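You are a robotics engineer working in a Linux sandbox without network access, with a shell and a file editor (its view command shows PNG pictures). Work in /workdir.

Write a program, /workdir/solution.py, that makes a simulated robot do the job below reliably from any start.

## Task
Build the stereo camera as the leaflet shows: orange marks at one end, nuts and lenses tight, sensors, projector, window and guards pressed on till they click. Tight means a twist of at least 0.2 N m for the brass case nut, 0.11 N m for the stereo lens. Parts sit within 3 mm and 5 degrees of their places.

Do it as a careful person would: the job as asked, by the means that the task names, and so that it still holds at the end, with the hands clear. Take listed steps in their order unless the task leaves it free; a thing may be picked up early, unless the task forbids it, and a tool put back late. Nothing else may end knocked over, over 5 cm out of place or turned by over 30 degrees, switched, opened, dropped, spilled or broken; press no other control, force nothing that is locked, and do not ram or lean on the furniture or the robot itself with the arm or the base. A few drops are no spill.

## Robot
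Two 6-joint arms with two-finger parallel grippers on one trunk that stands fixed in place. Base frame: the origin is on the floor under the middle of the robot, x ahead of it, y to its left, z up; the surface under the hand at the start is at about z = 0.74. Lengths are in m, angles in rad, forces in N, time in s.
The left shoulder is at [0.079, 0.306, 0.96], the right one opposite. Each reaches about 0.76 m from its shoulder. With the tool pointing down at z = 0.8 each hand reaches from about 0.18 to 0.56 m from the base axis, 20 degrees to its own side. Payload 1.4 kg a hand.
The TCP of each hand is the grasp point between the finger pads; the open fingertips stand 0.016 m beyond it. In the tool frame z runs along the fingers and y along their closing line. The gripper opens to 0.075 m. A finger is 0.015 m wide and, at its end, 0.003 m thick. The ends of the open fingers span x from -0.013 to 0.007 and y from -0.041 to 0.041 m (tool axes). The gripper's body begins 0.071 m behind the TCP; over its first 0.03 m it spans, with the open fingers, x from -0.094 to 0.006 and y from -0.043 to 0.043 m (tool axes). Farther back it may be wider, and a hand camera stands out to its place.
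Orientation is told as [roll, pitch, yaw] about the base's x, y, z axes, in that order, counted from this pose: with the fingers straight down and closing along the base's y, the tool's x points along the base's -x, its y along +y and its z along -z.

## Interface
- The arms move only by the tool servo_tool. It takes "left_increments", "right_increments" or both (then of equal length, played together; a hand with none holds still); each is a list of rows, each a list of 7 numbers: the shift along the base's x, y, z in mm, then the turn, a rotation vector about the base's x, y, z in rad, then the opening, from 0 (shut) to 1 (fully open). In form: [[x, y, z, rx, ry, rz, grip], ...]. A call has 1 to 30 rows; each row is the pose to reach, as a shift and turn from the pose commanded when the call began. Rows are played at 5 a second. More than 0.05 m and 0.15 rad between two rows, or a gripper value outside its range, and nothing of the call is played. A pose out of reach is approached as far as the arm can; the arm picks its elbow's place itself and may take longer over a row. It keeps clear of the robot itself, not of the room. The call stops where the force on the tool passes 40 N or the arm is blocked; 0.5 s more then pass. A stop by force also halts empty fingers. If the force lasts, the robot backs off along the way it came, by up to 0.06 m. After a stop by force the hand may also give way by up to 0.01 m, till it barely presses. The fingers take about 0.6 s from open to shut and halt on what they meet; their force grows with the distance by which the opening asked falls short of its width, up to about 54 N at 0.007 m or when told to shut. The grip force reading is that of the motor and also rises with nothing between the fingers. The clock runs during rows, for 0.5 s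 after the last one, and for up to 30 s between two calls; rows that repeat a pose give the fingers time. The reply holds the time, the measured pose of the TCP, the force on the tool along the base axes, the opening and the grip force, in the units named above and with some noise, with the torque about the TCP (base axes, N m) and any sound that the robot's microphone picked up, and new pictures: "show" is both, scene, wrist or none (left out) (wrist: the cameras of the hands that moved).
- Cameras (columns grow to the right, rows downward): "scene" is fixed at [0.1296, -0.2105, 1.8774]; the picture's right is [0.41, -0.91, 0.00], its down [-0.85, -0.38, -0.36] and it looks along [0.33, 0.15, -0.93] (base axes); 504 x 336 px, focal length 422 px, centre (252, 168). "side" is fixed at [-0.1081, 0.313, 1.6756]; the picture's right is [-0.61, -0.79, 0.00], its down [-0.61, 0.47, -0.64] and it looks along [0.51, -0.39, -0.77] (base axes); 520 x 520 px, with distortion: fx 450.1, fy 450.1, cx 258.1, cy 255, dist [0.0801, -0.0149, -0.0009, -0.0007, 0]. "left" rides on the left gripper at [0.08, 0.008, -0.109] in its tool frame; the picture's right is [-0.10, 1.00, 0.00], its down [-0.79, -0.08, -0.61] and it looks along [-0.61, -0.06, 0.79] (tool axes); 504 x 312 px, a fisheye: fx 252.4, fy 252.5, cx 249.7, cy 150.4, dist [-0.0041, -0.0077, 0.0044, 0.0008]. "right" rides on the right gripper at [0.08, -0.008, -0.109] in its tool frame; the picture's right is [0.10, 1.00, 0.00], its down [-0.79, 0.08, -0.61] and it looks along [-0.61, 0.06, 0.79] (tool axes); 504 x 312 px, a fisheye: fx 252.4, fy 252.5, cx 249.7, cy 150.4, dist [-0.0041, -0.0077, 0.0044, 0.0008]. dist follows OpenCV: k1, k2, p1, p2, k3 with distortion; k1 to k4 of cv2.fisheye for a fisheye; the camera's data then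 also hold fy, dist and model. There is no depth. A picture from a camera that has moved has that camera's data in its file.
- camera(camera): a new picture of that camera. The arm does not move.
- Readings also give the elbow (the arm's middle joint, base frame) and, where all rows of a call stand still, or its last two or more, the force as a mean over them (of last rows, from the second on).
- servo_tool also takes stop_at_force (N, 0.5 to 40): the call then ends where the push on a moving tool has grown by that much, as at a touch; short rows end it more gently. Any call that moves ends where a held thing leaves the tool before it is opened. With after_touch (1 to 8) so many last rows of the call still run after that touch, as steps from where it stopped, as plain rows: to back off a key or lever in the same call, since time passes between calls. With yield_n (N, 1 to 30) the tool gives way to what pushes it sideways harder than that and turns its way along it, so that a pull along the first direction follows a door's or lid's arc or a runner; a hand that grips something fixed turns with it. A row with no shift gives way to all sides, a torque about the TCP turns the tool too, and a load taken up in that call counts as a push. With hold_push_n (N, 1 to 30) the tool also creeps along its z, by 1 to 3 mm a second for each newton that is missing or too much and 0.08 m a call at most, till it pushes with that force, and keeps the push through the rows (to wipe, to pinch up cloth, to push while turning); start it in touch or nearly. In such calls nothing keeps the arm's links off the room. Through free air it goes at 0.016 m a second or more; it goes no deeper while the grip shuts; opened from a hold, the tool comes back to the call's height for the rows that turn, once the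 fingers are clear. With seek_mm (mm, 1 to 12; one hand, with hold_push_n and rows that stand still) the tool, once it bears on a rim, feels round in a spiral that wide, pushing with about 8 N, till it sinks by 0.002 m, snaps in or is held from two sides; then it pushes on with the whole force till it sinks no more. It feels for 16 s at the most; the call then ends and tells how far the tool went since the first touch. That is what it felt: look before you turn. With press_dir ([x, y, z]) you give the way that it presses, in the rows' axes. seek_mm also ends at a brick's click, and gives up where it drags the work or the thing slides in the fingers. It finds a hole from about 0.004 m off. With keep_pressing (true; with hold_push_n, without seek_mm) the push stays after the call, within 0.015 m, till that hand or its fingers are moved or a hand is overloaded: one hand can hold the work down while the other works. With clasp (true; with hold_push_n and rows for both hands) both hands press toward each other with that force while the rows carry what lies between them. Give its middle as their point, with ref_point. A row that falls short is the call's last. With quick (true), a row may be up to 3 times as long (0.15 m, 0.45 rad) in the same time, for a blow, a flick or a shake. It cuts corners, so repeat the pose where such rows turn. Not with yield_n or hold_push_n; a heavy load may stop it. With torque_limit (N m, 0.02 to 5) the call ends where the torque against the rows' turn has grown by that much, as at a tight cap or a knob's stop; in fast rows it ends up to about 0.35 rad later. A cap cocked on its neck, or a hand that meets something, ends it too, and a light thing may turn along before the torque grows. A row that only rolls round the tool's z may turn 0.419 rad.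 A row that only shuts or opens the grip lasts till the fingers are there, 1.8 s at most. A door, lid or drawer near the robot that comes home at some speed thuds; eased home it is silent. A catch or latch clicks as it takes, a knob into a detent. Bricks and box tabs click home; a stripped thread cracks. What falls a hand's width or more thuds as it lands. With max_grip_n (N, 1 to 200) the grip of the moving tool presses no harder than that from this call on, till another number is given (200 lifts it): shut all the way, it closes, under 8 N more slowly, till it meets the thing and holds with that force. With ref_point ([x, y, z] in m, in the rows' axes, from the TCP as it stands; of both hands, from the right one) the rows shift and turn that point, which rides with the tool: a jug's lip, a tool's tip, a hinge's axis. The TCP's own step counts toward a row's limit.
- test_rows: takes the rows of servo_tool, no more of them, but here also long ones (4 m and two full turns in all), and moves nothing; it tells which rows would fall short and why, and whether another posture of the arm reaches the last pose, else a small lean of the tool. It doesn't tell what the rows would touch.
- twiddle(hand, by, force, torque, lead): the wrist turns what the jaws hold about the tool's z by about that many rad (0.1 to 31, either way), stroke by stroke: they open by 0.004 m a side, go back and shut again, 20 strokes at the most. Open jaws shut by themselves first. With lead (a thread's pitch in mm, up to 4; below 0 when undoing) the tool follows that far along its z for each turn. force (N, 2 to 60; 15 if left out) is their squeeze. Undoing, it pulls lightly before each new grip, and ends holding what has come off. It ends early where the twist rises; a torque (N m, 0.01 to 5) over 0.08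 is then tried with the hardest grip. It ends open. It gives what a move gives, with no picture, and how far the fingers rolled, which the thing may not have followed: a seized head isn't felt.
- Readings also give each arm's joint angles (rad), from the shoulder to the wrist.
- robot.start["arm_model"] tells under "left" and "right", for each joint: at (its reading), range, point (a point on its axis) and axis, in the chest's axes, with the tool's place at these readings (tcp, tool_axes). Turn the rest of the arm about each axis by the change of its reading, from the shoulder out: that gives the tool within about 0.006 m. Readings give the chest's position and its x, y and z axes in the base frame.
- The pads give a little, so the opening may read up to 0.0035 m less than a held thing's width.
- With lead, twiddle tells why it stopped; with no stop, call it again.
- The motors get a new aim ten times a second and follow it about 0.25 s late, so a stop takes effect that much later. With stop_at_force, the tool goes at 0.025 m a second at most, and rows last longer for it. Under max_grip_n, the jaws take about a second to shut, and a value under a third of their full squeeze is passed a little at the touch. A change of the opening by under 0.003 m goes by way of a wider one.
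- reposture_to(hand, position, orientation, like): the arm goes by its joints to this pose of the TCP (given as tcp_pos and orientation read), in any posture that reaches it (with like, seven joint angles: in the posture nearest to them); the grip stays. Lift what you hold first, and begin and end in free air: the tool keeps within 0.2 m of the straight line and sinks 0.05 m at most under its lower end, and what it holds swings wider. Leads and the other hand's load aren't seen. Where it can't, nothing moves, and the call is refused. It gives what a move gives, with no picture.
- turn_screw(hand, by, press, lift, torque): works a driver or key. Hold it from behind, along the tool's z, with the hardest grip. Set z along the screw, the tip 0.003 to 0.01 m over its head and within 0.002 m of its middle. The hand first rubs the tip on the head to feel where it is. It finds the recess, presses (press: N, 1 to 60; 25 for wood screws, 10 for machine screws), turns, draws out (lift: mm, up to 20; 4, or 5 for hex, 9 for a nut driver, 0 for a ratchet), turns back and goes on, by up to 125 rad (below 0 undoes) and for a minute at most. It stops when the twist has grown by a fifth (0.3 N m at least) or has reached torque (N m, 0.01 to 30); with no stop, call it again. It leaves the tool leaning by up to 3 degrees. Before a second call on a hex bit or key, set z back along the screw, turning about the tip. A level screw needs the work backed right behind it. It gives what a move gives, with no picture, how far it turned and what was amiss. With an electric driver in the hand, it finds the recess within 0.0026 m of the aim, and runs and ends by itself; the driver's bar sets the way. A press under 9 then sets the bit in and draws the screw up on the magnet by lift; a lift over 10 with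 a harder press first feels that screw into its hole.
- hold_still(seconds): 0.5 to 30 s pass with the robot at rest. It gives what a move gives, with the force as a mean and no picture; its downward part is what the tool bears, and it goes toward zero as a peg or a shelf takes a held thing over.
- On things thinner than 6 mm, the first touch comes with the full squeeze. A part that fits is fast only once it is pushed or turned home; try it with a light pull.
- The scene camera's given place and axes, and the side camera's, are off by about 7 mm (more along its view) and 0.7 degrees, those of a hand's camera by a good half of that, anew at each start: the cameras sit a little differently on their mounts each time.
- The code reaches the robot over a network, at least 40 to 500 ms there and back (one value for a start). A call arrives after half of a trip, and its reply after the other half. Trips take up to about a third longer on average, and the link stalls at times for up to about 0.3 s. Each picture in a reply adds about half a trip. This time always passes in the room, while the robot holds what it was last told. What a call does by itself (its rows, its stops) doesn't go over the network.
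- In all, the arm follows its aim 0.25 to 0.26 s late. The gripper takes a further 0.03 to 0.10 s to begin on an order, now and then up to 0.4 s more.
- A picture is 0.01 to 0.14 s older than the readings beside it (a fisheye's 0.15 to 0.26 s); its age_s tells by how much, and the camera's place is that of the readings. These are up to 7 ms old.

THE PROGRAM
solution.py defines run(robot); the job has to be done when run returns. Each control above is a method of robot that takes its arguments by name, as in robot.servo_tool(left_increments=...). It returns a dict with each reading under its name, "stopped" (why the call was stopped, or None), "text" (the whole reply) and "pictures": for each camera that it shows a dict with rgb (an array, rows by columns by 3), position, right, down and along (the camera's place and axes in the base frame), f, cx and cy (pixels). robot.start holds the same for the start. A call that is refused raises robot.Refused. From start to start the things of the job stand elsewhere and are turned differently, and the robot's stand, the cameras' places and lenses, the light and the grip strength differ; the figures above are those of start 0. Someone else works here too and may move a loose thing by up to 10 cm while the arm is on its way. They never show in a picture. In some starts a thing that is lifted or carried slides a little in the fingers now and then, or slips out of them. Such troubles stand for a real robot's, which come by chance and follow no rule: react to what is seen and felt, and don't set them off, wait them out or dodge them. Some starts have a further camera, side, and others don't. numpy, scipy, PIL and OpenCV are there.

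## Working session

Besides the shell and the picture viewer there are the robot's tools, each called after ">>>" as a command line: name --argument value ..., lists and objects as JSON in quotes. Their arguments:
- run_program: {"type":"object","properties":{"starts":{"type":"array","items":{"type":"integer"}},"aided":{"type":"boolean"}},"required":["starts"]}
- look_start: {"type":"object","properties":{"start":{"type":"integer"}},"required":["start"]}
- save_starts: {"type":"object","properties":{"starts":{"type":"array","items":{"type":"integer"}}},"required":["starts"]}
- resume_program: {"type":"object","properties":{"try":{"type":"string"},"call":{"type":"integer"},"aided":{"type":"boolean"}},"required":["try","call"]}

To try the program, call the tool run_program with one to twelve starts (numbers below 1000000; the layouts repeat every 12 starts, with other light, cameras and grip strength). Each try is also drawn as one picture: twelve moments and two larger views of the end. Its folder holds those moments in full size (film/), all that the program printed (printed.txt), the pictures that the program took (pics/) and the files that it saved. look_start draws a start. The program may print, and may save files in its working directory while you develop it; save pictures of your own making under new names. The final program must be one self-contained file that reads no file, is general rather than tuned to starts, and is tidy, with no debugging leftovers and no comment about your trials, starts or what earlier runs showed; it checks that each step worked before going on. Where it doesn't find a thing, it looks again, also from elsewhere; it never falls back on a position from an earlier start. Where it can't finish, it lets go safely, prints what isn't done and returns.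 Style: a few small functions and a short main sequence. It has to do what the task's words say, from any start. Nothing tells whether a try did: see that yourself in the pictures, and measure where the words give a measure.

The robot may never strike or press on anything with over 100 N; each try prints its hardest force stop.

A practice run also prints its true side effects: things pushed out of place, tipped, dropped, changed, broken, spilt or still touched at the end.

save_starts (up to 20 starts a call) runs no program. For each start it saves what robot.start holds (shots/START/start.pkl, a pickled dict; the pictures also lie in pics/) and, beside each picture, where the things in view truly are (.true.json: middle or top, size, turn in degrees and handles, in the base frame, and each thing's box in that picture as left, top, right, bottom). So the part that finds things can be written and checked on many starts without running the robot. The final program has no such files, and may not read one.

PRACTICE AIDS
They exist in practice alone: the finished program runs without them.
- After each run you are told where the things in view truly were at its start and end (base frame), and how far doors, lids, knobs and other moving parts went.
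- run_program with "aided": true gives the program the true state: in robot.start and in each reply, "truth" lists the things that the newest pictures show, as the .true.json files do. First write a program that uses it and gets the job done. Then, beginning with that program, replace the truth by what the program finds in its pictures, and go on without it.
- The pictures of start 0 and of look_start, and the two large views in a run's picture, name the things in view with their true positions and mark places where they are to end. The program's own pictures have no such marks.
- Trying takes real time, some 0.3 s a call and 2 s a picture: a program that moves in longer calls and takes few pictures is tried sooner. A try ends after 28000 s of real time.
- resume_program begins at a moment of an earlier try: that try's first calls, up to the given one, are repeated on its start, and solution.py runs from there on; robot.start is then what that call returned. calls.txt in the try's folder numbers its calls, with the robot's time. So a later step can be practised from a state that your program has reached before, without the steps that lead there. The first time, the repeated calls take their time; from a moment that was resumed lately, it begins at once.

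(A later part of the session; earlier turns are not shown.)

>>> run_program --starts '[0]' --aided true

```text
start 0: the program ran to its end; ended at 52 s after 47 calls; force stops 0; side effects: none; picture: runs/003_start0/film.png
truly, at the start (base frame, m): main circuit board middle [0.634, 0.242, 0.749], turned -1.0 degrees; white spacer middle [0.34, -0.154, 0.75], turned 134.0 degrees; white spacer middle [0.417, 0.153, 0.75], turned -113.0 degrees; camera shell middle [0.618, -0.437, 0.759], turned 75.0 degrees; image sensor middle [0.411, 0.037, 0.748], turned 41.0 degrees; image sensor middle [0.554, 0.083, 0.748], turned -38.0 degrees; pattern projector middle [0.341, 0.195, 0.75], turned 105.0 degrees; projector window middle [0.402, -0.128, 0.748], turned 25.0 degrees; brass case nut middle [0.341, 0.033, 0.747], turned 69.0 degrees; stereo lens middle [0.367, -0.316, 0.76], turned -112.0 degrees; lens guard middle [0.475, -0.303, 0.764], turned 128.0 degrees; brass case nut middle [0.463, 0.311, 0.747], turned -45.0 degrees; stereo lens middle [0.341, -0.409, 0.76], turned -41.0 degrees; lens guard middle [0.461, -0.445, 0.764], turned 92.0 degrees
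truly, at the end (base frame, m): main circuit board middle [0.634, 0.242, 0.749], turned -1.0 degrees; white spacer middle [0.34, -0.154, 0.75], turned 134.0 degrees; white spacer middle [0.417, 0.153, 0.75], turned -113.0 degrees; camera shell middle [0.618, -0.437, 0.759], turned 75.0 degrees; image sensor middle [0.411, 0.037, 0.748], turned 41.0 degrees; image sensor middle [0.554, 0.083, 0.748], turned -38.0 degrees; pattern projector middle [0.341, 0.195, 0.75], turned 105.0 degrees; projector window middle [0.402, -0.128, 0.748], turned 25.0 degrees; brass case nut middle [0.341, 0.033, 0.747], turned 69.0 degrees; stereo lens middle [0.367, -0.316, 0.76], turned -112.0 degrees; lens guard middle [0.475, -0.303, 0.764], turned 128.0 degrees; brass case nut middle [0.463, 0.311, 0.747], turned -45.0 degrees; stereo lens middle [0.341, -0.409, 0.76], turned -41.0 degrees; lens guard middle [0.461, -0.445, 0.764], turned 92.0 degrees; camera back plate middle [0.475, -0.12, 0.773], turned -90.0 degrees; leaflet middle [0.736, -0.056, 0.873], turned -78.0 degrees
arm can: row 1 (row 1: joint 4 at its end (1 is at the shoulder); short by 0.03 m and 0.017 rad)
right_tcp_pos: [0.2069, -0.518, 0.9599]
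right_orientation: [-0.016, 0.0, -0.004]
right_wrist_force: [0.8, -0.4, -0.6]
right_wrist_torque: [0.03, 0.0, -0.02]
right_gripper_width: 0.0753
right_grasp_force: 0.1
right_joint angles: [-0.846, 0.059, 0.0, 1.843, 1.225, 1.581, -0.843]
right_elbow: [0.0837, -0.3273, 1.2243]
left joints allow a turn about the tool's z of: [0.0, -1.571]
chest position: [0.0001, -0.0001, 0.96]
chest axes: [[1.0, 0.0, 0.0], [0.0, 1.0, 0.0], [0.0, 0.0, 1.0]]
[0.5545, 0.2231, 0.7908] [-0.005, -0.058, 0.007] [-10.2, 1.5, -1.1] 18.6
[0.5437, 0.225, 0.783] [0.001, -0.011, 0.007] [9.8, -2.5, -2.9] 19.4
[0.5476, 0.2239, 0.7867] [-0.002, -0.028, 0.007] [-5.5, 0.4, -0.6] 20.2
[0.5477, 0.2239, 0.7869] [-0.002, -0.028, 0.007] [-5.1, 0.8, -0.3] 21.1
[0.5401, 0.2251, 0.7844] [0.003, 0.003, 0.008] [9.1, -1.4, -2.2] 21.9
[0.5387, 0.2253, 0.7832] [0.004, 0.009, 0.007] [9.3, -1.9, -1.5] 22.7
[0.5383, 0.2248, 0.7867] [0.003, 0.005, 0.007] [8.9, -1.8, 0.7] 23.6
[0.5361, 0.2237, 0.7854] [0.005, 0.011, 0.003] [14.2, -1.4, -2.7] 24.4
[0.5365, 0.2253, 0.7849] [0.005, 0.01, 0.007] [4.9, -0.9, -0.6] 25.2
[0.5367, 0.2258, 0.785] [0.004, 0.009, 0.007] [5.5, -0.5, -0.9] 26.1
[0.5364, 0.2259, 0.7847] [0.005, 0.01, 0.007] [2.0, -0.3, -0.7] 26.9
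[0.5364, 0.2259, 0.7848] [0.005, 0.01, 0.007] [2.4, -1.3, 0.5] 27.7
[0.537, 0.2259, 0.7853] [0.004, 0.007, 0.004] [12.9, -1.5, -1.9] 28.6
[0.5378, 0.2272, 0.7868] [0.003, 0.003, 0.007] [-2.9, 0.4, 0.3] 29.5
[0.5381, 0.2275, 0.7863] [0.003, 0.003, 0.007] [6.0, -2.0, -0.5] 30.3
[0.5379, 0.2274, 0.7859] [0.003, 0.005, 0.007] [4.3, -1.6, -0.7] 31.1
[0.5391, 0.2279, 0.7895] [0.003, -0.002, 0.007] [-4.3, 1.3, -0.1] 31.9
[0.5372, 0.2279, 0.7876] [0.003, 0.007, 0.007] [13.6, -2.0, -2.3] 32.8
[0.5368, 0.2282, 0.7881] [0.003, 0.008, 0.007] [-3.4, 0.0, 0.2] 33.6
[0.5369, 0.2283, 0.7882] [0.003, 0.007, 0.007] [-2.6, -0.3, -0.9] 34.5
[0.5398, 0.228, 0.7944] [0.002, -0.007, 0.007] [-3.3, 0.0, -0.4] 35.3
[0.5396, 0.2282, 0.7963] [0.002, -0.005, 0.007] [-8.9, 0.7, -0.6] 36.1
[0.5395, 0.2279, 0.795] [0.002, -0.003, 0.007] [3.4, -0.3, 1.2] 36.9
[0.5391, 0.2282, 0.7967] [0.002, -0.004, 0.005] [13.2, -1.6, -1.2] 37.9
right hand would fall short: row 1, 2 (row 1: joint 4 at its end (1 is at the shoulder); short by 0.214 m and 0.0 rad; no clear posture reaches the last pose from here)
taken dict_keys(['stopped', 'text', 'taken', 'truth', 'pictures'])
```

```bash
cd /workdir; ls runs/003_start0 runs/003_start0/pics; head -60 runs/003_start0/printed.txt; head -20 runs/003_start0/calls.txt
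cat > dev/mont.py <<'EOF'
import sys,cv2,numpy as np
def mont(ims,cols,s=1.0,out='/workdir/view/a.png',labels=None):
    ims=[cv2.resize(i,None,fx=s,fy=s,interpolation=cv2.INTER_CUBIC) for i in ims]
    h=max(i.shape[0] for i in ims); w=max(i.shape[1] for i in ims)
    rows=(len(ims)+cols-1)//cols
    M=np.zeros((rows*h,cols*w,3),np.uint8)
    for k,i in enumerate(ims):
        M[k//cols*h:k//cols*h+i.shape[0],k%cols*w:k%cols*w+i.shape[1]]=i
        if labels: cv2.putText(M,str(labels[k]),(k%cols*w+4,k//cols*h+16),0,0.5,(0,255,255),1,cv2.LINE_AA)
    cv2.imwrite(out,M)
if __name__=='__main__':
    cols=int(sys.argv[1]); s=float(sys.argv[2]); fs=sys.argv[3:]
    mont([cv2.imread(f) for f in fs],cols,s,labels=[f.split('/')[-1][:-4] for f in fs])
EOF
python3 dev/mont.py 3 1 $(ls runs/003_start0/pics/*left.png | tail -n +2)
```

```text
runs/003_start0:
calls.txt
film
film.png
log.pkl
pics
printed.txt
solution.py

runs/003_start0/pics:
000_left.json
000_left.png
000_right.json
000_right.png
000_scene.json
000_scene.png
000_side.json
000_side.png
001_left.json
001_left.png
002_left.json
002_left.png
003_left.json
003_left.png
004_left.json
004_left.png
006_left.json
006_left.png
007_left.json
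007_left.png
008_left.json
008_left.png
009_left.json
009_left.png
010_left.json
010_left.png
012_left.json
012_left.png
013_left.json
013_left.png
014_left.json
014_left.png
016_left.json
016_left.png
046_right.json
046_right.png
048_right.json
048_right.png
049_right.json
049_right.png
050_right.json
050_right.png
051_right.json
051_right.png
053_right.json
053_right.png
056_scene.json
056_scene.png
clock: 2.4
left_tcp_pos: [0.455, 0.1501, 0.9511]
left_orientation: [-0.01, -0.028, 0.004]
left_wrist_force: [0.7, -1.0, 0.1]
left_wrist_torque: [0.0, -0.14, -0.01]
left_gripper_width: 0.0748
left_grasp_force: 0.0
left_joint angles: [0.328, 0.799, 0.0, 0.82, 1.494, 1.569, 0.332]
left_elbow: [0.2579, 0.2326, 1.1431]
right_tcp_pos: [0.207, -0.5179, 0.9599]
right_orientation: [-0.016, 0.0, -0.004]
right_wrist_force: [0.4, 0.9, 0.5]
right_wrist_torque: [0.02, -0.02, 0.01]
right_gripper_width: 0.0753
right_grasp_force: 0.1
right_joint angles: [-0.845, 0.059, 0.0, 1.843, 1.225, 1.581, -0.843]
right_elbow: [0.0837, -0.3273, 1.2243]
left joints allow a turn about the tool's z of: [2.443, -1.745]
chest position: [0.0001, -0.0001, 0.96]
chest axes: [[1.0, 0.0, 0.0], [0.0, 1.0, 0.0], [0.0, 0.0, 1.0]]
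dict_keys(['stopped', 'text', 'clock', 'left_tcp_pos', 'left_orientation', 'left_wrist_force', 'left_wrist_torque', 'left_gripper_width', 'left_grasp_force', 'left_joint angles', 'left_elbow', 'right_tcp_pos', 'right_orientation', 'right_wrist_force', 'right_wrist_torque', 'right_gripper_width', 'right_grasp_force', 'right_joint angles', 'right_elbow', "left joints allow a turn about the tool's z of", 'chest position', 'chest axes', 'truth', 'pictures'])
clock: 3.3
left_tcp_pos: [0.4644, 0.1361, 0.9496]
left_orientation: [-0.019, -0.059, 0.002]
left_wrist_force: [-3.4, 0.1, -0.2]
left_wrist_torque: [-0.07, -0.25, 0.02]
left_gripper_width: 0.0748
left_grasp_force: 0.0
left_joint angles: [0.351, 0.836, 0.0, 0.754, 1.489, 1.574, 0.353]
left_elbow: [0.2629, 0.2262, 1.1373]
left hand out of reach, approached as far as the arm can: row 1 (row 1: joint 4 at its end (1 is at the shoulder); short by 0.022 m and 0.017 rad)
right_tcp_pos: [0.2069, -0.518, 0.9599]
right_orientation: [-0.016, 0.0, -0.004]
right_wrist_force: [0.3, 0.9, -0.1]
right_wrist_torque: [-0.01, -0.01, -0.02]
right_gripper_width: 0.0753
right_grasp_force: 0.2
right_joint angles: [-0.846, 0.059, 0.0, 1.843, 1.225, 1.581, -0.843]
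right_elbow: [0.0837, -0.3273, 1.2243]
left joints allow a turn about the tool's z of: [2.443, -1.745]
chest position: [0.0001, -0.0001, 0.96]
chest axes: [[1.0, 0.0, 0.0], [0.0, 1.0, 0.0], [0.0, 0.0, 1.0]]
clock: 4.2
left_tcp_pos: [0.4823, 0.119, 0.94]
left_orientation: [-0.03, -0.107, 0.0]
left_wrist_force: [-11.1, 4.0, -5.3]
left_wrist_torque: [-0.19, -0.42, -0.05]
left_gripper_width: 0.0748
left_grasp_force: 0.0
left_joint angles: [0.375, 0.916, 0.0, 0.644, 1.471, 1.583, 0.372]
left_elbow: [0.2722, 0.2145, 1.1196]
left hand out of reach, approached as far as the arm can: row 1 (row 1: joint 4 at its end (1 is at the shoulder); short by 0.012 m and 0.017 rad)
right_tcp_pos: [0.2071, -0.5179, 0.9599]
right_orientation: [-0.016, 0.0, -0.002]
right_wrist_force: [-0.6, 0.5, 0.0]
right_wrist_torque: [0.02, -0.03, 0.0]
right_gripper_width: 0.0753
right_grasp_force: 0.0
right_joint angles: [-0.845, 0.059, 0.0, 1.843, 1.225, 1.581, -0.843]
right_elbow: [0.0837, -0.3273, 1.2243]
1 2.4 s servo_tool
2 3.3 s servo_tool
3 4.2 s servo_tool
4 5.1 s servo_tool
5 6.4 s servo_tool
6 7.3 s servo_tool
7 8.8 s servo_tool
8 10.0 s servo_tool
9 11.5 s servo_tool
10 13.4 s servo_tool
11 14.9 s servo_tool
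12 16.8 s servo_tool
13 17.7 s servo_tool
14 18.6 s servo_tool
15 19.4 s servo_tool
16 20.2 s servo_tool
17 21.1 s servo_tool
18 21.9 s servo_tool
19 22.7 s servo_tool
20 23.6 s servo_tool
```

View /workdir/view/a.png

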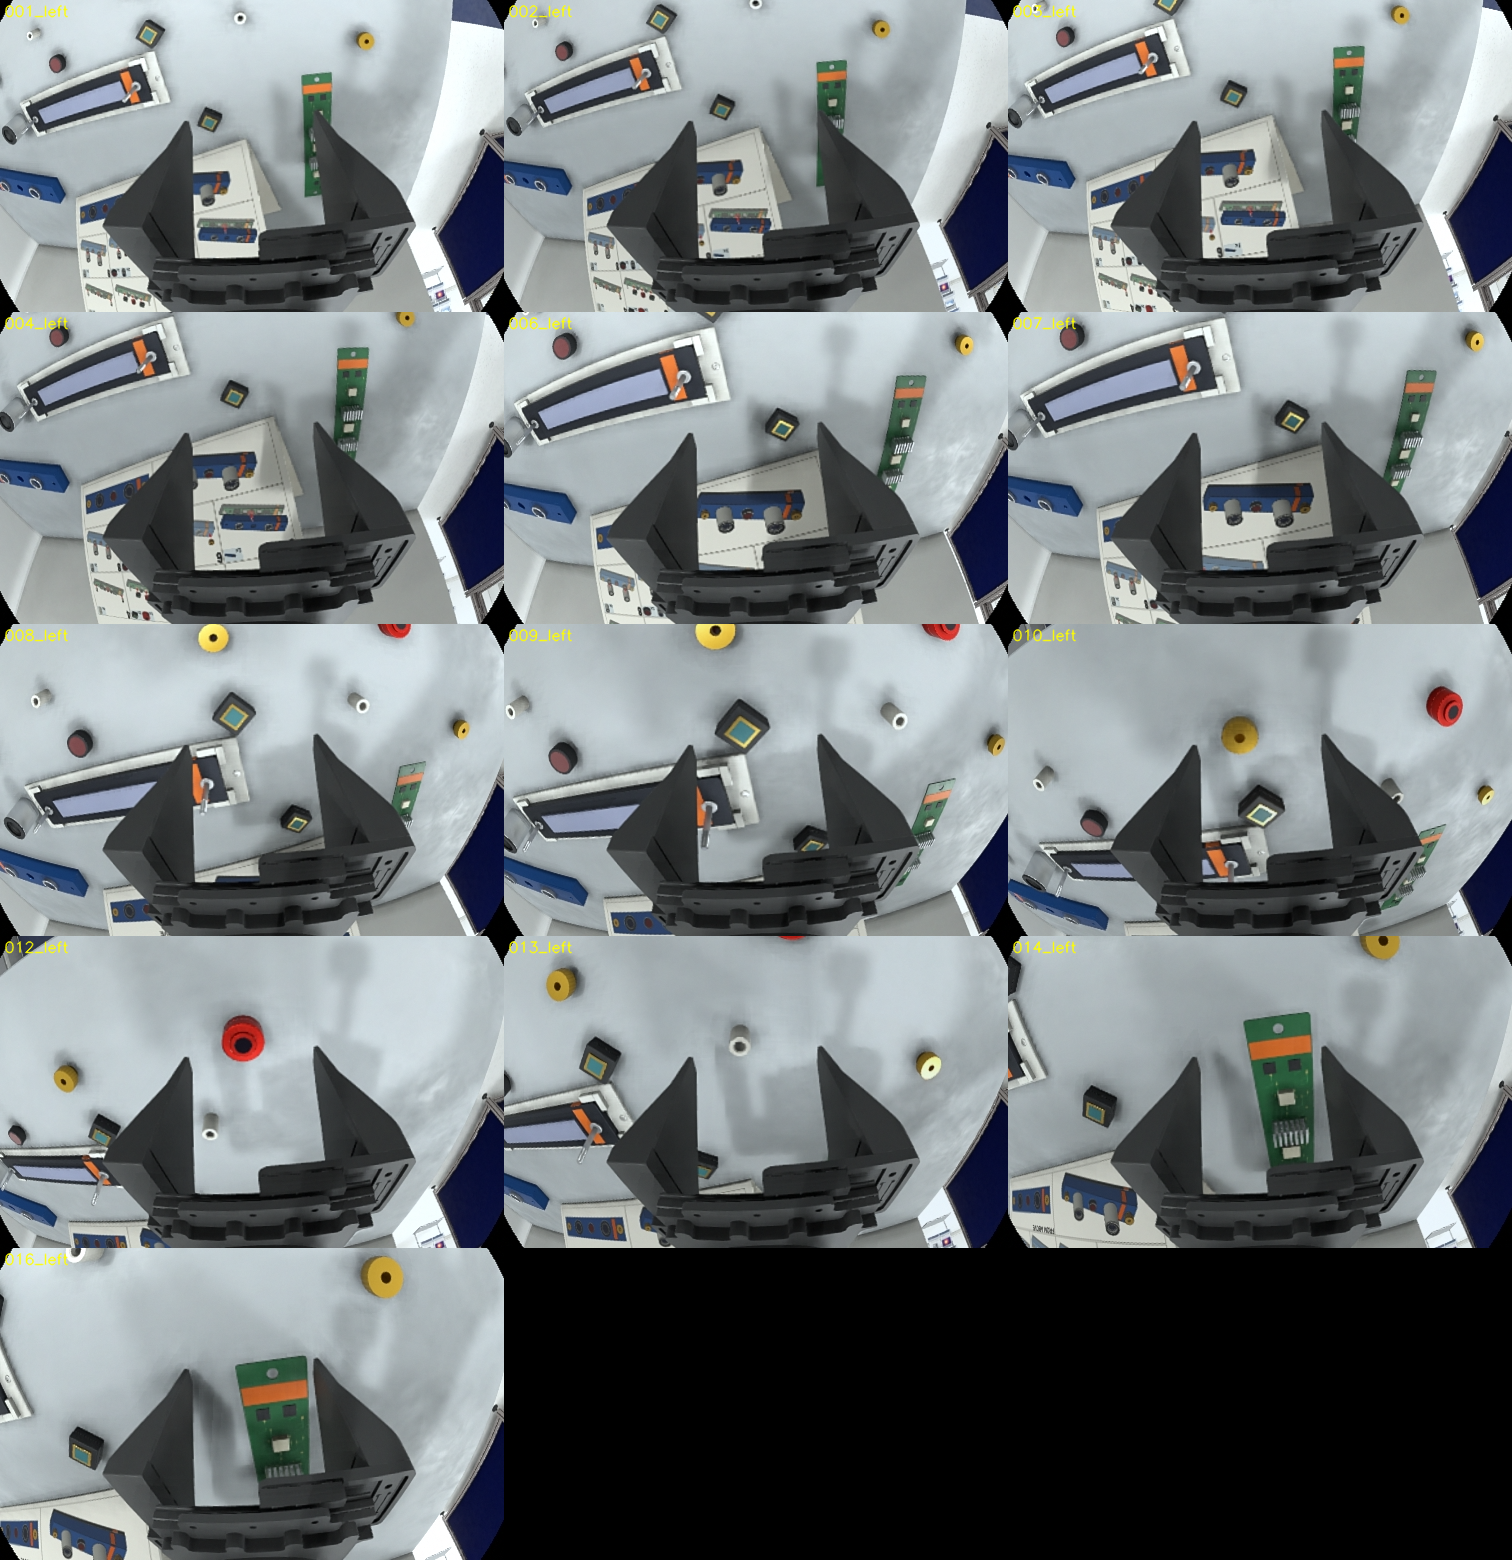

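```bash
cd /workdir; cat > dev/k0.py <<'EOF'
import pickle,numpy as np
from scipy.spatial.transform import Rotation as Rot
np.set_printoptions(precision=4,suppress=True,linewidth=160)
for s in [0,3,7]:
  d=pickle.load(open(f'shots/{s}/start.pkl','rb'))
  for h in ['left','right']:
    m=d['arm_model'][h]
    idx=[0,1,3,4,5,6]
    P=np.array(m['point'])[idx];A=np.array(m['axis'])[idx];q=np.array(m['at'])[idx]
    A/=np.linalg.norm(A,axis=1)[:,None]
    t=np.array(m['tcp']);R=np.array(m['tool_axes']).T
    q0=np.array([0,0,np.pi/2,np.pi/2,np.pi/2,0])
    for j in range(6):
        Q=Rot.from_rotvec(A[j]*(q0[j]-q[j])).as_matrix()
        for k in range(j+1,6): P[k]=P[j]+Q@(P[k]-P[j]);A[k]=Q@A[k]
        t=P[j]+Q@(t-P[j]);R=Q@R
    print(s,h);print(np.hstack([P,A]));print(t,R.ravel())
EOF
python3 dev/k0.py; python3 dev/mont.py 3 1 $(ls runs/003_start0/pics/*right.png | tail -n +2)
```

```text
0 left
[[ 0.06    0.3    -0.0409  0.      0.     -1.    ]
 [ 0.08    0.2999  0.      0.      1.      0.    ]
 [ 0.08    0.3     0.264   0.      1.     -0.    ]
 [ 0.325   0.3     0.324   0.      1.     -0.    ]
 [ 0.3645  0.3     0.25    1.     -0.      0.    ]
 [ 0.325   0.3     0.2147 -0.      0.      1.    ]]
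[0.281  0.3    0.0837] [-1.      0.0001  0.      0.0001  1.     -0.     -0.      0.     -1.    ]
0 right
[[ 0.06   -0.3    -0.0409  0.      0.      1.    ]
 [ 0.08   -0.2999 -0.      0.      1.      0.    ]
 [ 0.0801 -0.3     0.264   0.      1.     -0.    ]
 [ 0.325  -0.3     0.324   0.      1.      0.    ]
 [ 0.3645 -0.3     0.25   -1.      0.      0.0001]
 [ 0.325  -0.3     0.2147 -0.0001  0.     -1.    ]]
[ 0.281  -0.3     0.0837] [-1.     -0.     -0.0001  0.      1.      0.      0.0001  0.     -1.    ]
3 left
[[ 0.06    0.3    -0.0409  0.      0.     -1.    ]
 [ 0.08    0.3     0.     -0.      1.      0.    ]
 [ 0.08    0.2999  0.264  -0.      1.      0.    ]
 [ 0.325   0.3     0.324  -0.      1.      0.    ]
 [ 0.3645  0.3     0.25    1.      0.      0.0001]
 [ 0.325   0.3     0.2147 -0.0001 -0.      1.    ]]
[0.281  0.3    0.0837] [-1.      0.      0.0001  0.      1.      0.     -0.0001  0.     -1.    ]
3 right
[[ 0.06   -0.3    -0.0409  0.      0.      1.    ]
 [ 0.08   -0.2999  0.     -0.0001  1.      0.    ]
 [ 0.08   -0.3     0.264  -0.0001  1.      0.    ]
 [ 0.325  -0.3     0.324  -0.0001  1.      0.    ]
 [ 0.3645 -0.3     0.25   -1.     -0.0001  0.    ]
 [ 0.325  -0.3     0.2147 -0.0001  0.0001 -1.    ]]
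[ 0.2811 -0.3     0.0836] [-1.     -0.     -0.0001 -0.      1.      0.0001  0.0001  0.     -1.    ]
7 left
[[ 0.06    0.3    -0.0409  0.      0.     -1.    ]
 [ 0.08    0.3     0.      0.0001  1.      0.    ]
 [ 0.08    0.2999  0.264   0.0001  1.      0.    ]
 [ 0.325   0.2999  0.324   0.0001  1.      0.    ]
 [ 0.3646  0.3     0.25    1.     -0.0001 -0.0001]
 [ 0.325   0.3     0.2147  0.      0.0001  1.    ]]
[0.281  0.3    0.0837] [-1.      0.0001 -0.      0.0001  1.     -0.0001  0.     -0.0001 -1.    ]
7 right
[[ 0.06   -0.3    -0.0409  0.      0.      1.    ]
 [ 0.08   -0.3     0.     -0.      1.      0.    ]
 [ 0.0799 -0.3     0.264  -0.      1.     -0.    ]
 [ 0.325  -0.2999  0.3241 -0.      1.     -0.    ]
 [ 0.3645 -0.3     0.25   -1.     -0.0001 -0.0002]
 [ 0.325  -0.3     0.2148  0.0002  0.     -1.    ]]
[ 0.281  -0.2999  0.0837] [-1.     -0.0001  0.0002 -0.0001  1.      0.     -0.0002  0.     -1.    ]
```

View /workdir/view/a.png

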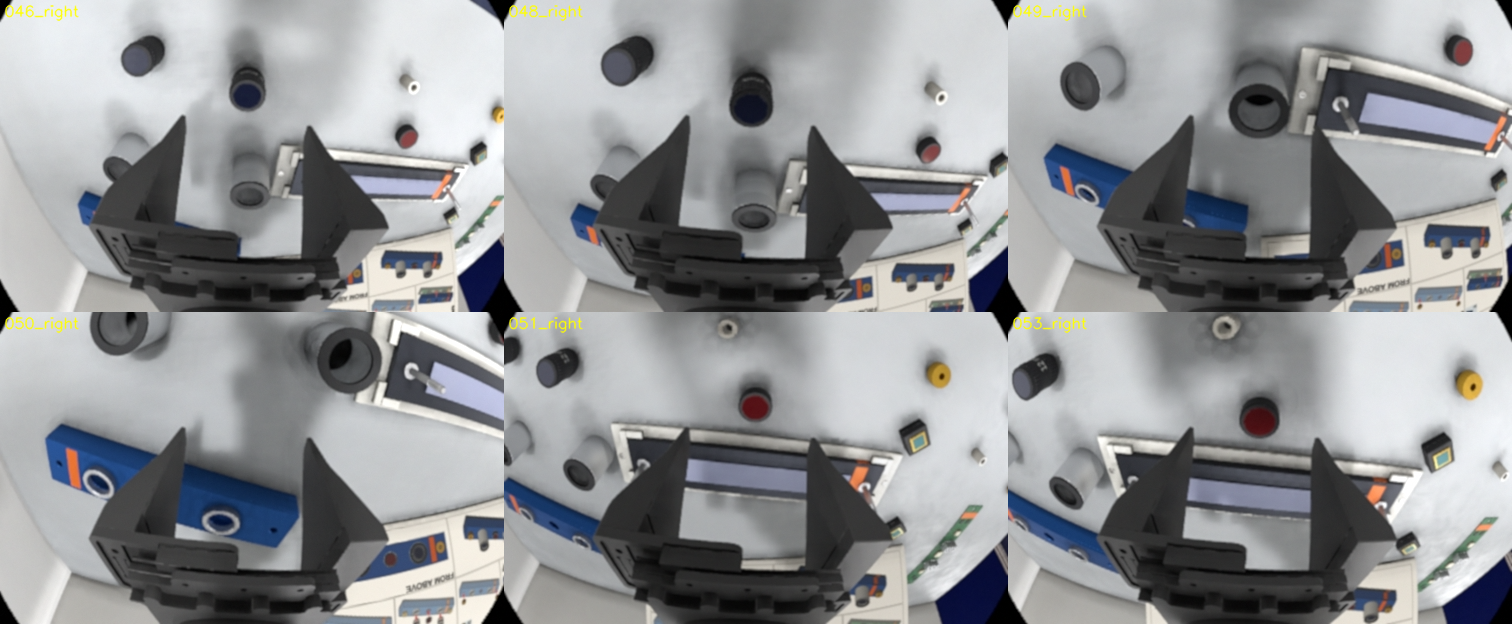

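>>> save_starts --starts '[12,13,14,15,16,17,18,19,20,21,22,23,24,25,26,27,28,29,30,31]'

```text
shots/12: start.pkl, pics/000_scene.true.json, pics/000_right.true.json, pics/000_left.true.json, pics/000_side.true.json
shots/13: start.pkl, pics/000_scene.true.json, pics/000_right.true.json, pics/000_left.true.json, pics/000_side.true.json
shots/14: start.pkl, pics/000_scene.true.json, pics/000_right.true.json, pics/000_left.true.json, pics/000_side.true.json
shots/15: start.pkl, pics/000_scene.true.json, pics/000_right.true.json, pics/000_left.true.json, pics/000_side.true.json
shots/16: start.pkl, pics/000_scene.true.json, pics/000_right.true.json, pics/000_left.true.json, pics/000_side.true.json
shots/17: start.pkl, pics/000_scene.true.json, pics/000_right.true.json, pics/000_left.true.json, pics/000_side.true.json
shots/18: start.pkl, pics/000_scene.true.json, pics/000_right.true.json, pics/000_left.true.json, pics/000_side.true.json
shots/19: start.pkl, pics/000_scene.true.json, pics/000_right.true.json, pics/000_left.true.json, pics/000_side.true.json
shots/20: start.pkl, pics/000_scene.true.json, pics/000_right.true.json, pics/000_left.true.json, pics/000_side.true.json
shots/21: start.pkl, pics/000_scene.true.json, pics/000_right.true.json, pics/000_left.true.json, pics/000_side.true.json
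shots/22: start.pkl, pics/000_scene.true.json, pics/000_right.true.json, pics/000_left.true.json, pics/000_side.true.json
shots/23: start.pkl, pics/000_scene.true.json, pics/000_right.true.json, pics/000_left.true.json, pics/000_side.true.json
shots/24: start.pkl, pics/000_scene.true.json, pics/000_right.true.json, pics/000_left.true.json, pics/000_side.true.json
shots/25: start.pkl, pics/000_scene.true.json, pics/000_right.true.json, pics/000_left.true.json, pics/000_side.true.json
shots/26: start.pkl, pics/000_scene.true.json, pics/000_right.true.json, pics/000_left.true.json, pics/000_side.true.json
shots/27: start.pkl, pics/000_scene.true.json, pics/000_right.true.json, pics/000_left.true.json, pics/000_side.true.json
shots/28: start.pkl, pics/000_scene.true.json, pics/000_right.true.json, pics/000_left.true.json, pics/000_side.true.json
shots/29: start.pkl, pics/000_scene.true.json, pics/000_right.true.json, pics/000_left.true.json, pics/000_side.true.json
shots/30: start.pkl, pics/000_scene.true.json, pics/000_right.true.json, pics/000_left.true.json, pics/000_side.true.json
shots/31: start.pkl, pics/000_scene.true.json, pics/000_right.true.json, pics/000_left.true.json, pics/000_side.true.json
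```

```bash
cd /workdir; python3 -c "
import json,pickle,os
for i in range(12,32):
    d=pickle.load(open(f'shots/{i}/start.pkl','rb'))
    th={}
    for c in d['pictures']:
        for t in json.load(open(f'shots/{i}/pics/000_{c}.true.json'))['things']:
            th[(t['name'],tuple(t['centre']))]=t
    p=d['pictures']
    print('start',i,i%12,d['left_tcp_pos'],p['scene']['position'],p['scene']['f'],list(p),p['left']['f'],p['left']['cx'], ' | '.join(f\"{k[0].split()[-1]} {k[1][0]:.3f} {k[1][1]:.3f} {t['yaw']:.0f}\" for k,t in sorted(th.items()) if k[0].split()[-1] in ('plate','board')))
"
python3 dev/mont.py 4 0.75 $(for i in $(seq 12 31); do echo shots/$i/pics/000_scene.png; done)
```

```text
start 12 0 [0.2995, 0.3979, 0.9851] [ 0.1651 -0.264   1.8796] 405.6 ['scene', 'right', 'left', 'side'] 252.4 249.7 plate 0.475 -0.120 -90 | board 0.634 0.242 -1
start 13 1 [0.2614, 0.4658, 0.9598] [1.0625 0.2067 1.6517] 420.1 ['scene', 'right', 'left', 'side'] 252.4 249.7 plate 0.525 0.080 -90 | board 0.639 0.336 -90
start 14 2 [0.271, -0.019, 0.9607] [ 0.941  -0.3026  1.6296] 374.4 ['scene', 'right', 'left', 'side'] 252.4 249.7 plate 0.425 -0.120 -90 | board 0.530 0.014 -88
start 15 3 [0.2568, 0.091, 1.0003] [0.5954 0.1352 2.2126] 461.6 ['scene', 'right', 'left', 'side'] 252.4 249.7 plate 0.475 -0.020 -90 | board 0.574 0.387 156
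start 16 4 [0.2628, 0.4591, 1.0133] [0.2626 0.1331 1.8922] 461.6 ['scene', 'right', 'left', 'side'] 252.4 249.7 plate 0.525 0.030 -90 | board 0.695 0.331 85
start 17 5 [0.2641, 0.4569, 1.0098] [0.7321 0.1757 1.8134] 423.4 ['scene', 'right', 'left', 'side'] 252.4 249.7 plate 0.525 0.030 -90 | board 0.652 0.217 97
start 18 6 [0.279, 0.4373, 0.9596] [ 0.5762 -0.0099  1.8667] 368.4 ['scene', 'right', 'left', 'side'] 252.4 249.7 plate 0.525 -0.020 -90 | board 0.609 0.273 -91
start 19 7 [0.279, 0.4373, 0.9601] [ 0.3158 -0.005   1.9028] 375.4 ['scene', 'right', 'left', 'side'] 252.4 249.7 board 0.691 0.040 -104
start 20 8 [0.3048, 0.3833, 0.9603] [ 0.6376 -0.0257  1.8369] 407.3 ['scene', 'right', 'left', 'side'] 252.4 249.7 plate 0.475 -0.120 -90 | board 0.575 0.051 83
start 21 9 [0.2714, 0.0334, 0.9612] [ 0.7766 -0.0041  1.8039] 409.3 ['scene', 'right', 'left', 'side'] 252.4 249.7 plate 0.475 -0.120 -90 | board 0.529 0.176 -92
start 22 10 [0.293, 0.4163, 0.9589] [0.1508 0.1999 1.8664] 437.4 ['scene', 'right', 'left', 'side'] 252.4 249.7 plate 0.475 -0.070 -90 | board 0.642 0.101 87
start 23 11 [0.3032, 0.1432, 0.961] [0.7711 0.2164 1.8306] 302.0 ['scene', 'right', 'left', 'side'] 252.4 249.7 plate 0.525 0.030 -90 | board 0.702 0.372 -148
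start 24 0 [0.3002, 0.3982, 0.9581] [0.6603 0.5575 1.6603] 354.7 ['scene', 'right', 'left', 'side'] 252.4 249.7 plate 0.475 -0.120 -90 | board 0.634 0.242 -1
start 25 1 [0.2601, 0.464, 1.0239] [0.1976 0.0601 1.8538] 361.4 ['scene', 'right', 'left', 'side'] 252.4 249.7 board 0.639 0.336 -90
start 26 2 [0.2713, -0.0218, 0.9614] [0.8677 0.4215 1.4696] 414.0 ['scene', 'right', 'left', 'side'] 252.4 249.7 plate 0.425 -0.120 -90 | board 0.530 0.014 -88
start 27 3 [0.2567, 0.0898, 1.0091] [0.6568 0.1759 2.1962] 461.6 ['scene', 'right', 'left', 'side'] 252.4 249.7 plate 0.475 -0.020 -90 | board 0.574 0.387 156
start 28 4 [0.3151, 0.1078, 0.961] [ 0.7451 -0.0523  1.851 ] 418.6 ['scene', 'right', 'left', 'side'] 252.4 249.7 plate 0.525 0.030 -90 | board 0.695 0.331 85
start 29 5 [0.313, 0.1178, 0.9603] [ 1.0635 -0.1283  1.6002] 393.9 ['scene', 'right', 'left', 'side'] 252.4 249.7 plate 0.525 0.030 -90 | board 0.652 0.217 97
start 30 6 [0.2801, 0.4395, 0.9597] [ 0.6501 -0.125   1.8399] 362.4 ['scene', 'right', 'left', 'side'] 252.4 249.7 plate 0.525 -0.020 -90 | board 0.609 0.273 -91
start 31 7 [0.2785, 0.4384, 0.9604] [ 0.3287 -0.0687  1.907 ] 395.4 ['scene', 'right', 'left', 'side'] 252.4 249.7 board 0.691 0.040 -104
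```

View /workdir/view/a.png

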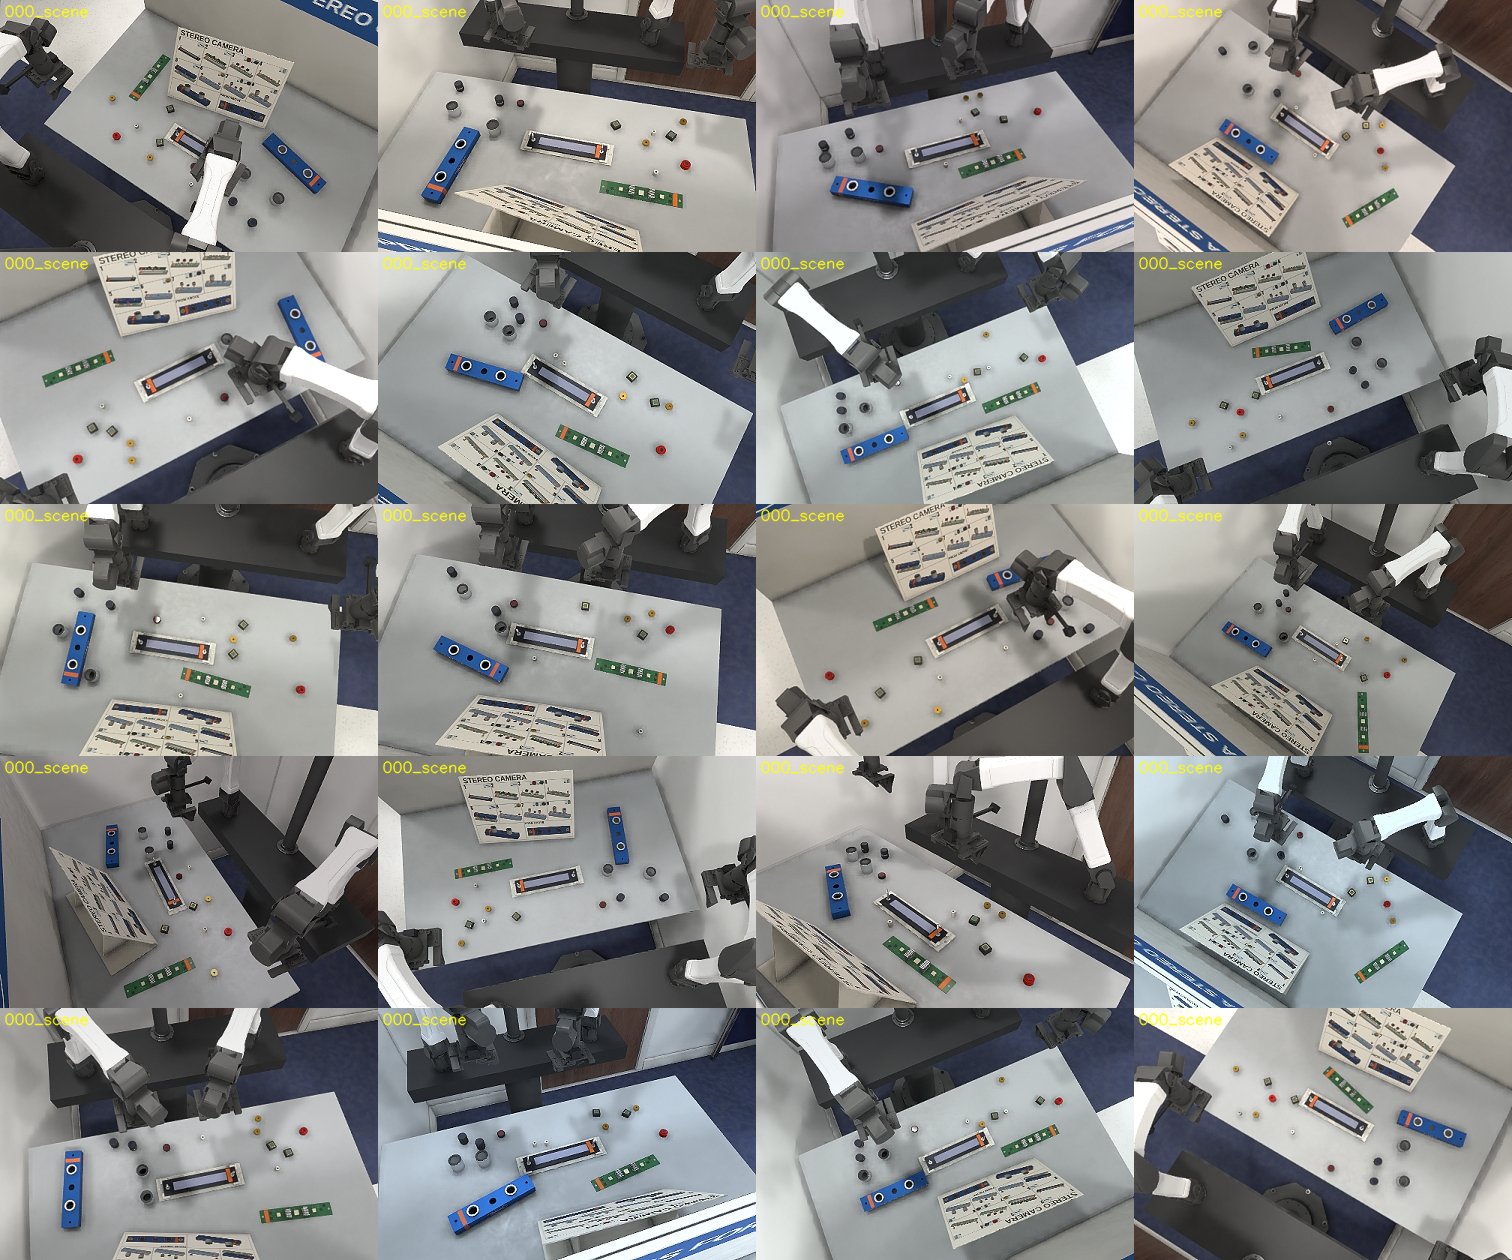

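```bash
cd /workdir; python3 -c "import torch" 2>&1 | tail -1; pip list 2>/dev/null | head -40; cat > dev/kin.py <<'EOF'
import numpy as np, math, cv2
from scipy.spatial.transform import Rotation as Rot
R0=np.diag([-1.,1.,-1.])
SIDE={'left':1,'right':-1}
LO=np.array([-2.583,-1.536,0.035,-1.536,0.035,-2.059]); HI=np.array([3.019,2.059,3.054,1.536,3.107,2.059])
Q0=np.array([0,0,np.pi/2,np.pi/2,np.pi/2,0])
def rotv(v): return cv2.Rodrigues(np.asarray(v,float))[0]
def logR(R): return Rot.from_matrix(R).as_rotvec()
def mk(R,p):
    T=np.eye(4);T[:3,:3]=R;T[:3,3]=p;return T
def inv(T): return mk(T[:3,:3].T,-T[:3,:3].T@T[:3,3])
def app(T,P): return np.asarray(P)@T[:3,:3].T+T[:3,3]
def chain(h):
    s=SIDE[h];y=0.3*s
    P=np.array([[.06,y,.96],[.08,y,.96],[.08,y,1.224],[.325,y,1.284],[.325,y,1.21],[.325,y,1.21]])
    A=np.array([[0,0,-s],[0,1,0],[0,1,0],[0,1,0],[s,0,0],[0,0,s]],float)
    return P,A,mk(R0,[.281,y,1.0437])
def fk(h,q,full=False):
    P,A,M=chain(h);T=np.eye(4);ps=[];ax=[]
    for j in range(6):
        ps.append(app(T,P[j]));ax.append(T[:3,:3]@A[j])
        R=rotv(A[j]*(q[j]-Q0[j]));T=T@mk(R,P[j]-R@P[j])
    return (T@M,np.array(ps),np.array(ax)) if full else T@M
def jac(h,q):
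    T,ps,ax=fk(h,q,True)
    return np.vstack([np.cross(ax,T[:3,3]-ps).T,ax.T])
L1=.264;L2=math.hypot(.245,.06);B2=math.atan2(.06,.245)
def ik(h,T):
    s=SIDE[h];x,z=T[:3,0],T[:3,2]
    W=T[:3,3]-.1663*z-.044*x-[.06,.3*s,.96]
    a=math.atan2(W[1],W[0]);u=np.array([math.cos(a),math.sin(a),0]);n=np.array([-u[1],u[0],0])
    tilt=math.atan2(z@u,-z[2])
    r=W@u-.02-.074*math.sin(tilt);hh=W[2]+.074*math.cos(tilt);d=math.hypot(r,hh)
    c=(d*d-L1*L1-L2*L2)/(2*L1*L2)
    if abs(c)>1: return None
    b=math.acos(c)
    q2=math.atan2(r,hh)-math.atan2(L2*math.sin(b),L1+L2*math.cos(b));q3=b+B2
    q4=math.pi-tilt-q2-q3
    q5=math.pi/2+s*math.asin(np.clip(z@n,-1,1))
    a5=u*math.cos(tilt)+np.array([0,0,math.sin(tilt)])
    q6=s*math.atan2(np.cross(a5,-x)@(-z),a5@(-x))
    return np.array([-s*a,q2,q3,q4,q5,q6])
def toolR(yaw,tilt,roll=0): return rotv([0,0,yaw])@rotv([0,-tilt,0])@rotv([roll,0,0])@R0
def rpyR(o): return Rot.from_euler('xyz',o).as_matrix()@R0
def qof(o,h): return np.array(o[h+'_joint angles'])[[0,1,3,4,5,6]]
def Tof(o,h): return mk(rpyR(o[h+'_orientation']),o[h+'_tcp_pos'])
def camT(p):
    R=np.array([p['right'],p['down'],p['along']],float).T
    U,_,V=np.linalg.svd(R);return mk(U@V,p['position'])
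def proj(p,T,P):
    X=app(inv(T),np.atleast_2d(P));fx=p['f'];fy=p.get('fy',fx);k=p.get('dist')
    if p.get('model')=='fisheye':
        r=np.hypot(X[:,0],X[:,1])+1e-12;t=np.arctan2(r,X[:,2]);t2=t*t
        m=t*(1+t2*(k[0]+t2*(k[1]+t2*(k[2]+t2*k[3]))))/r;x,y=X[:,0]*m,X[:,1]*m
    else:
        x,y=X[:,0]/X[:,2],X[:,1]/X[:,2]
        if k is not None:
            r2=x*x+y*y;m=1+r2*(k[0]+r2*(k[1]+r2*k[4]))
            x,y=x*m+2*k[2]*x*y+k[3]*(r2+2*x*x),y*m+k[2]*(r2+2*y*y)+2*k[3]*x*y
    return np.stack([fx*x+p['cx'],fy*y+p['cy']],1)
def rays(p,T,uv):
    uv=np.atleast_2d(np.array(uv,float));K=np.array([[p['f'],0,p['cx']],[0,p.get('fy',p['f']),p['cy']],[0,0,1]])
    if p.get('model')=='fisheye':
        k=p['dist'];x=(uv[:,0]-K[0,2])/K[0,0];y=(uv[:,1]-K[1,2])/K[1,1];r=np.hypot(x,y)+1e-12;t=r.copy()
        for _ in range(5): t2=t*t;t=r/(1+t2*(k[0]+t2*(k[1]+t2*(k[2]+t2*k[3]))))
        d=np.stack([np.sin(t)*x/r,np.sin(t)*y/r,np.cos(t)],1)
    else:
        d=cv2.undistortPoints(uv[:,None],K,np.array(p.get('dist',np.zeros(5)),float))[:,0];d=np.c_[d,np.ones(len(d))]
    return d@T[:3,:3].T
def onplane(p,T,uv,z):
    d=rays(p,T,uv);return T[:3,3]+d*((z-T[2,3])/d[:,2])[:,None]
EOF
cat > dev/t1.py <<'EOF'
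import sys;sys.path.insert(0,'dev')
from kin import *; import pickle; from mont import mont
np.set_printoptions(precision=4,suppress=True,linewidth=160)
L=pickle.load(open('runs/003_start0/log.pkl','rb'))
ims=[]
for n,k,o in L:
    if 'left_tcp_pos' not in o: continue
    for h in ['left','right']:
        if h not in o.get('pictures',{}): continue
        T=Tof(o,h);q=qof(o,h);F=fk(h,q);p=o['pictures'][h];C=camT(p)
        print(h,(F[:3,3]-T[:3,3])*1000,logR(F[:3,:3]@T[:3,:3].T),np.abs(ik(h,T)-q).max().round(4),(inv(T)@C)[:3,3],logR((inv(T)@C)[:3,:3]))
        im=cv2.resize(p['rgb'][...,::-1].copy(),None,fx=1,fy=1)
        for t in o['truth'] if isinstance(o['truth'],list) else o['truth']['things']:
            u=proj(p,C,[*t['centre'][:2],t['foot_top_z'][1]])[0]; cv2.drawMarker(im,tuple(int(round(x)) for x in u),(255,0,255),0,8)
        ims.append(im)
mont([ims[i] for i in (0,1,2,7,8,10,15,17,19)],3)
EOF
python3 dev/t1.py
```

```text
ModuleNotFoundError: No module named 'torch'
left [-0.128   0.1454  0.0338] [ 0.0012  0.0006 -0.002 ] 0.0015 [ 0.0809  0.0079 -0.1089] [-0.496  -0.5458  1.6028]
right [0.0725 0.011  0.4046] [-0.0002 -0.0008  0.0019] 0.0018 [ 0.0803 -0.0075 -0.1092] [-0.5342 -0.4819  1.4147]
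left [-0.1253  0.0631 -0.2201] [-0.001   0.0016  0.0001] 0.0015 [ 0.0812  0.008  -0.1087] [-0.4941 -0.5468  1.603 ]
left [-0.2045  0.2672  0.2197] [ 0.0003 -0.0008  0.0007] 0.0044 [ 0.0812  0.0078 -0.1087] [-0.4971 -0.5462  1.6017]
left [ 0.1884 -0.3079 -0.1207] [ 0.001  -0.0004 -0.0007] 0.0041 [ 0.0813  0.0077 -0.1088] [-0.4963 -0.5444  1.6026]
left [-0.2114 -0.5356 -0.0985] [-0.0004 -0.001  -0.0007] 0.0058 [ 0.0814  0.0077 -0.1085] [-0.4969 -0.5466  1.6019]
left [ 0.5525  0.245  -0.0654] [ 0.0006 -0.0015  0.0004] 0.0027 [ 0.0809  0.0081 -0.1087] [-0.4967 -0.5453  1.6013]
left [ 0.3339  0.3438 -0.004 ] [ 0.0012 -0.0008  0.    ] 0.0035 [ 0.0812  0.008  -0.1089] [-0.4958 -0.5463  1.6032]
left [ 0.0253  0.1999 -0.0922] [ 0.0004 -0.0003  0.0001] 0.0011 [ 0.0813  0.0077 -0.1087] [-0.4963 -0.546   1.6022]
left [ 0.0816 -0.3699  0.0467] [-0.0001 -0.0017  0.    ] 0.0014 [ 0.0811  0.0079 -0.1086] [-0.4969 -0.5465  1.6016]
left [-0.1626 -0.1751  0.1809] [-0.0004 -0.0006  0.    ] 0.0011 [ 0.0813  0.0077 -0.1088] [-0.4974 -0.5456  1.6013]
left [ 0.2854 -0.2448 -0.0374] [ 0.0004 -0.0003  0.001 ] 0.0015 [ 0.0809  0.0077 -0.1088] [-0.4961 -0.5453  1.6016]
left [-0.0885  0.1555  0.0423] [0.0012 0.0002 0.    ] 0.001 [ 0.0811  0.0076 -0.1087] [-0.4966 -0.5461  1.6021]
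left [ 0.1476 -0.0297 -0.2976] [-0.0004  0.0002  0.    ] 0.0071 [ 0.0809  0.008  -0.1092] [-0.4958 -0.5458  1.6017]
left [-0.4856 -0.2912  0.0585] [-0.0002  0.0006  0.0002] 0.018 [ 0.0813  0.0081 -0.1092] [-0.4964 -0.5465  1.6014]
right [-0.3561 -0.2018 -0.229 ] [ 0.0011  0.0012 -0.    ] 0.0011 [ 0.0805 -0.0073 -0.1093] [-0.5344 -0.4812  1.4151]
right [0.1066 0.2789 0.4323] [ 0.0002 -0.0008  0.002 ] 0.0013 [ 0.0804 -0.0074 -0.1093] [-0.5338 -0.4817  1.4161]
right [-0.1857  0.2415 -0.2161] [-0.0002  0.0004  0.    ] 0.0011 [ 0.0802 -0.0071 -0.1094] [-0.5332 -0.4823  1.4154]
right [-0.2399  0.2433 -0.1477] [0.0001 0.0008 0.001 ] 0.014 [ 0.0802 -0.0073 -0.1092] [-0.5339 -0.4825  1.4151]
right [ 0.1525 -0.0071 -0.132 ] [-0.0004  0.0002 -0.    ] 0.0011 [ 0.08   -0.0072 -0.1091] [-0.5335 -0.4823  1.4153]
right [ 0.2852 -0.0741  0.056 ] [-0.001  -0.0014 -0.0011] 0.0015 [ 0.0802 -0.0071 -0.1094] [-0.5331 -0.4836  1.4173]
```

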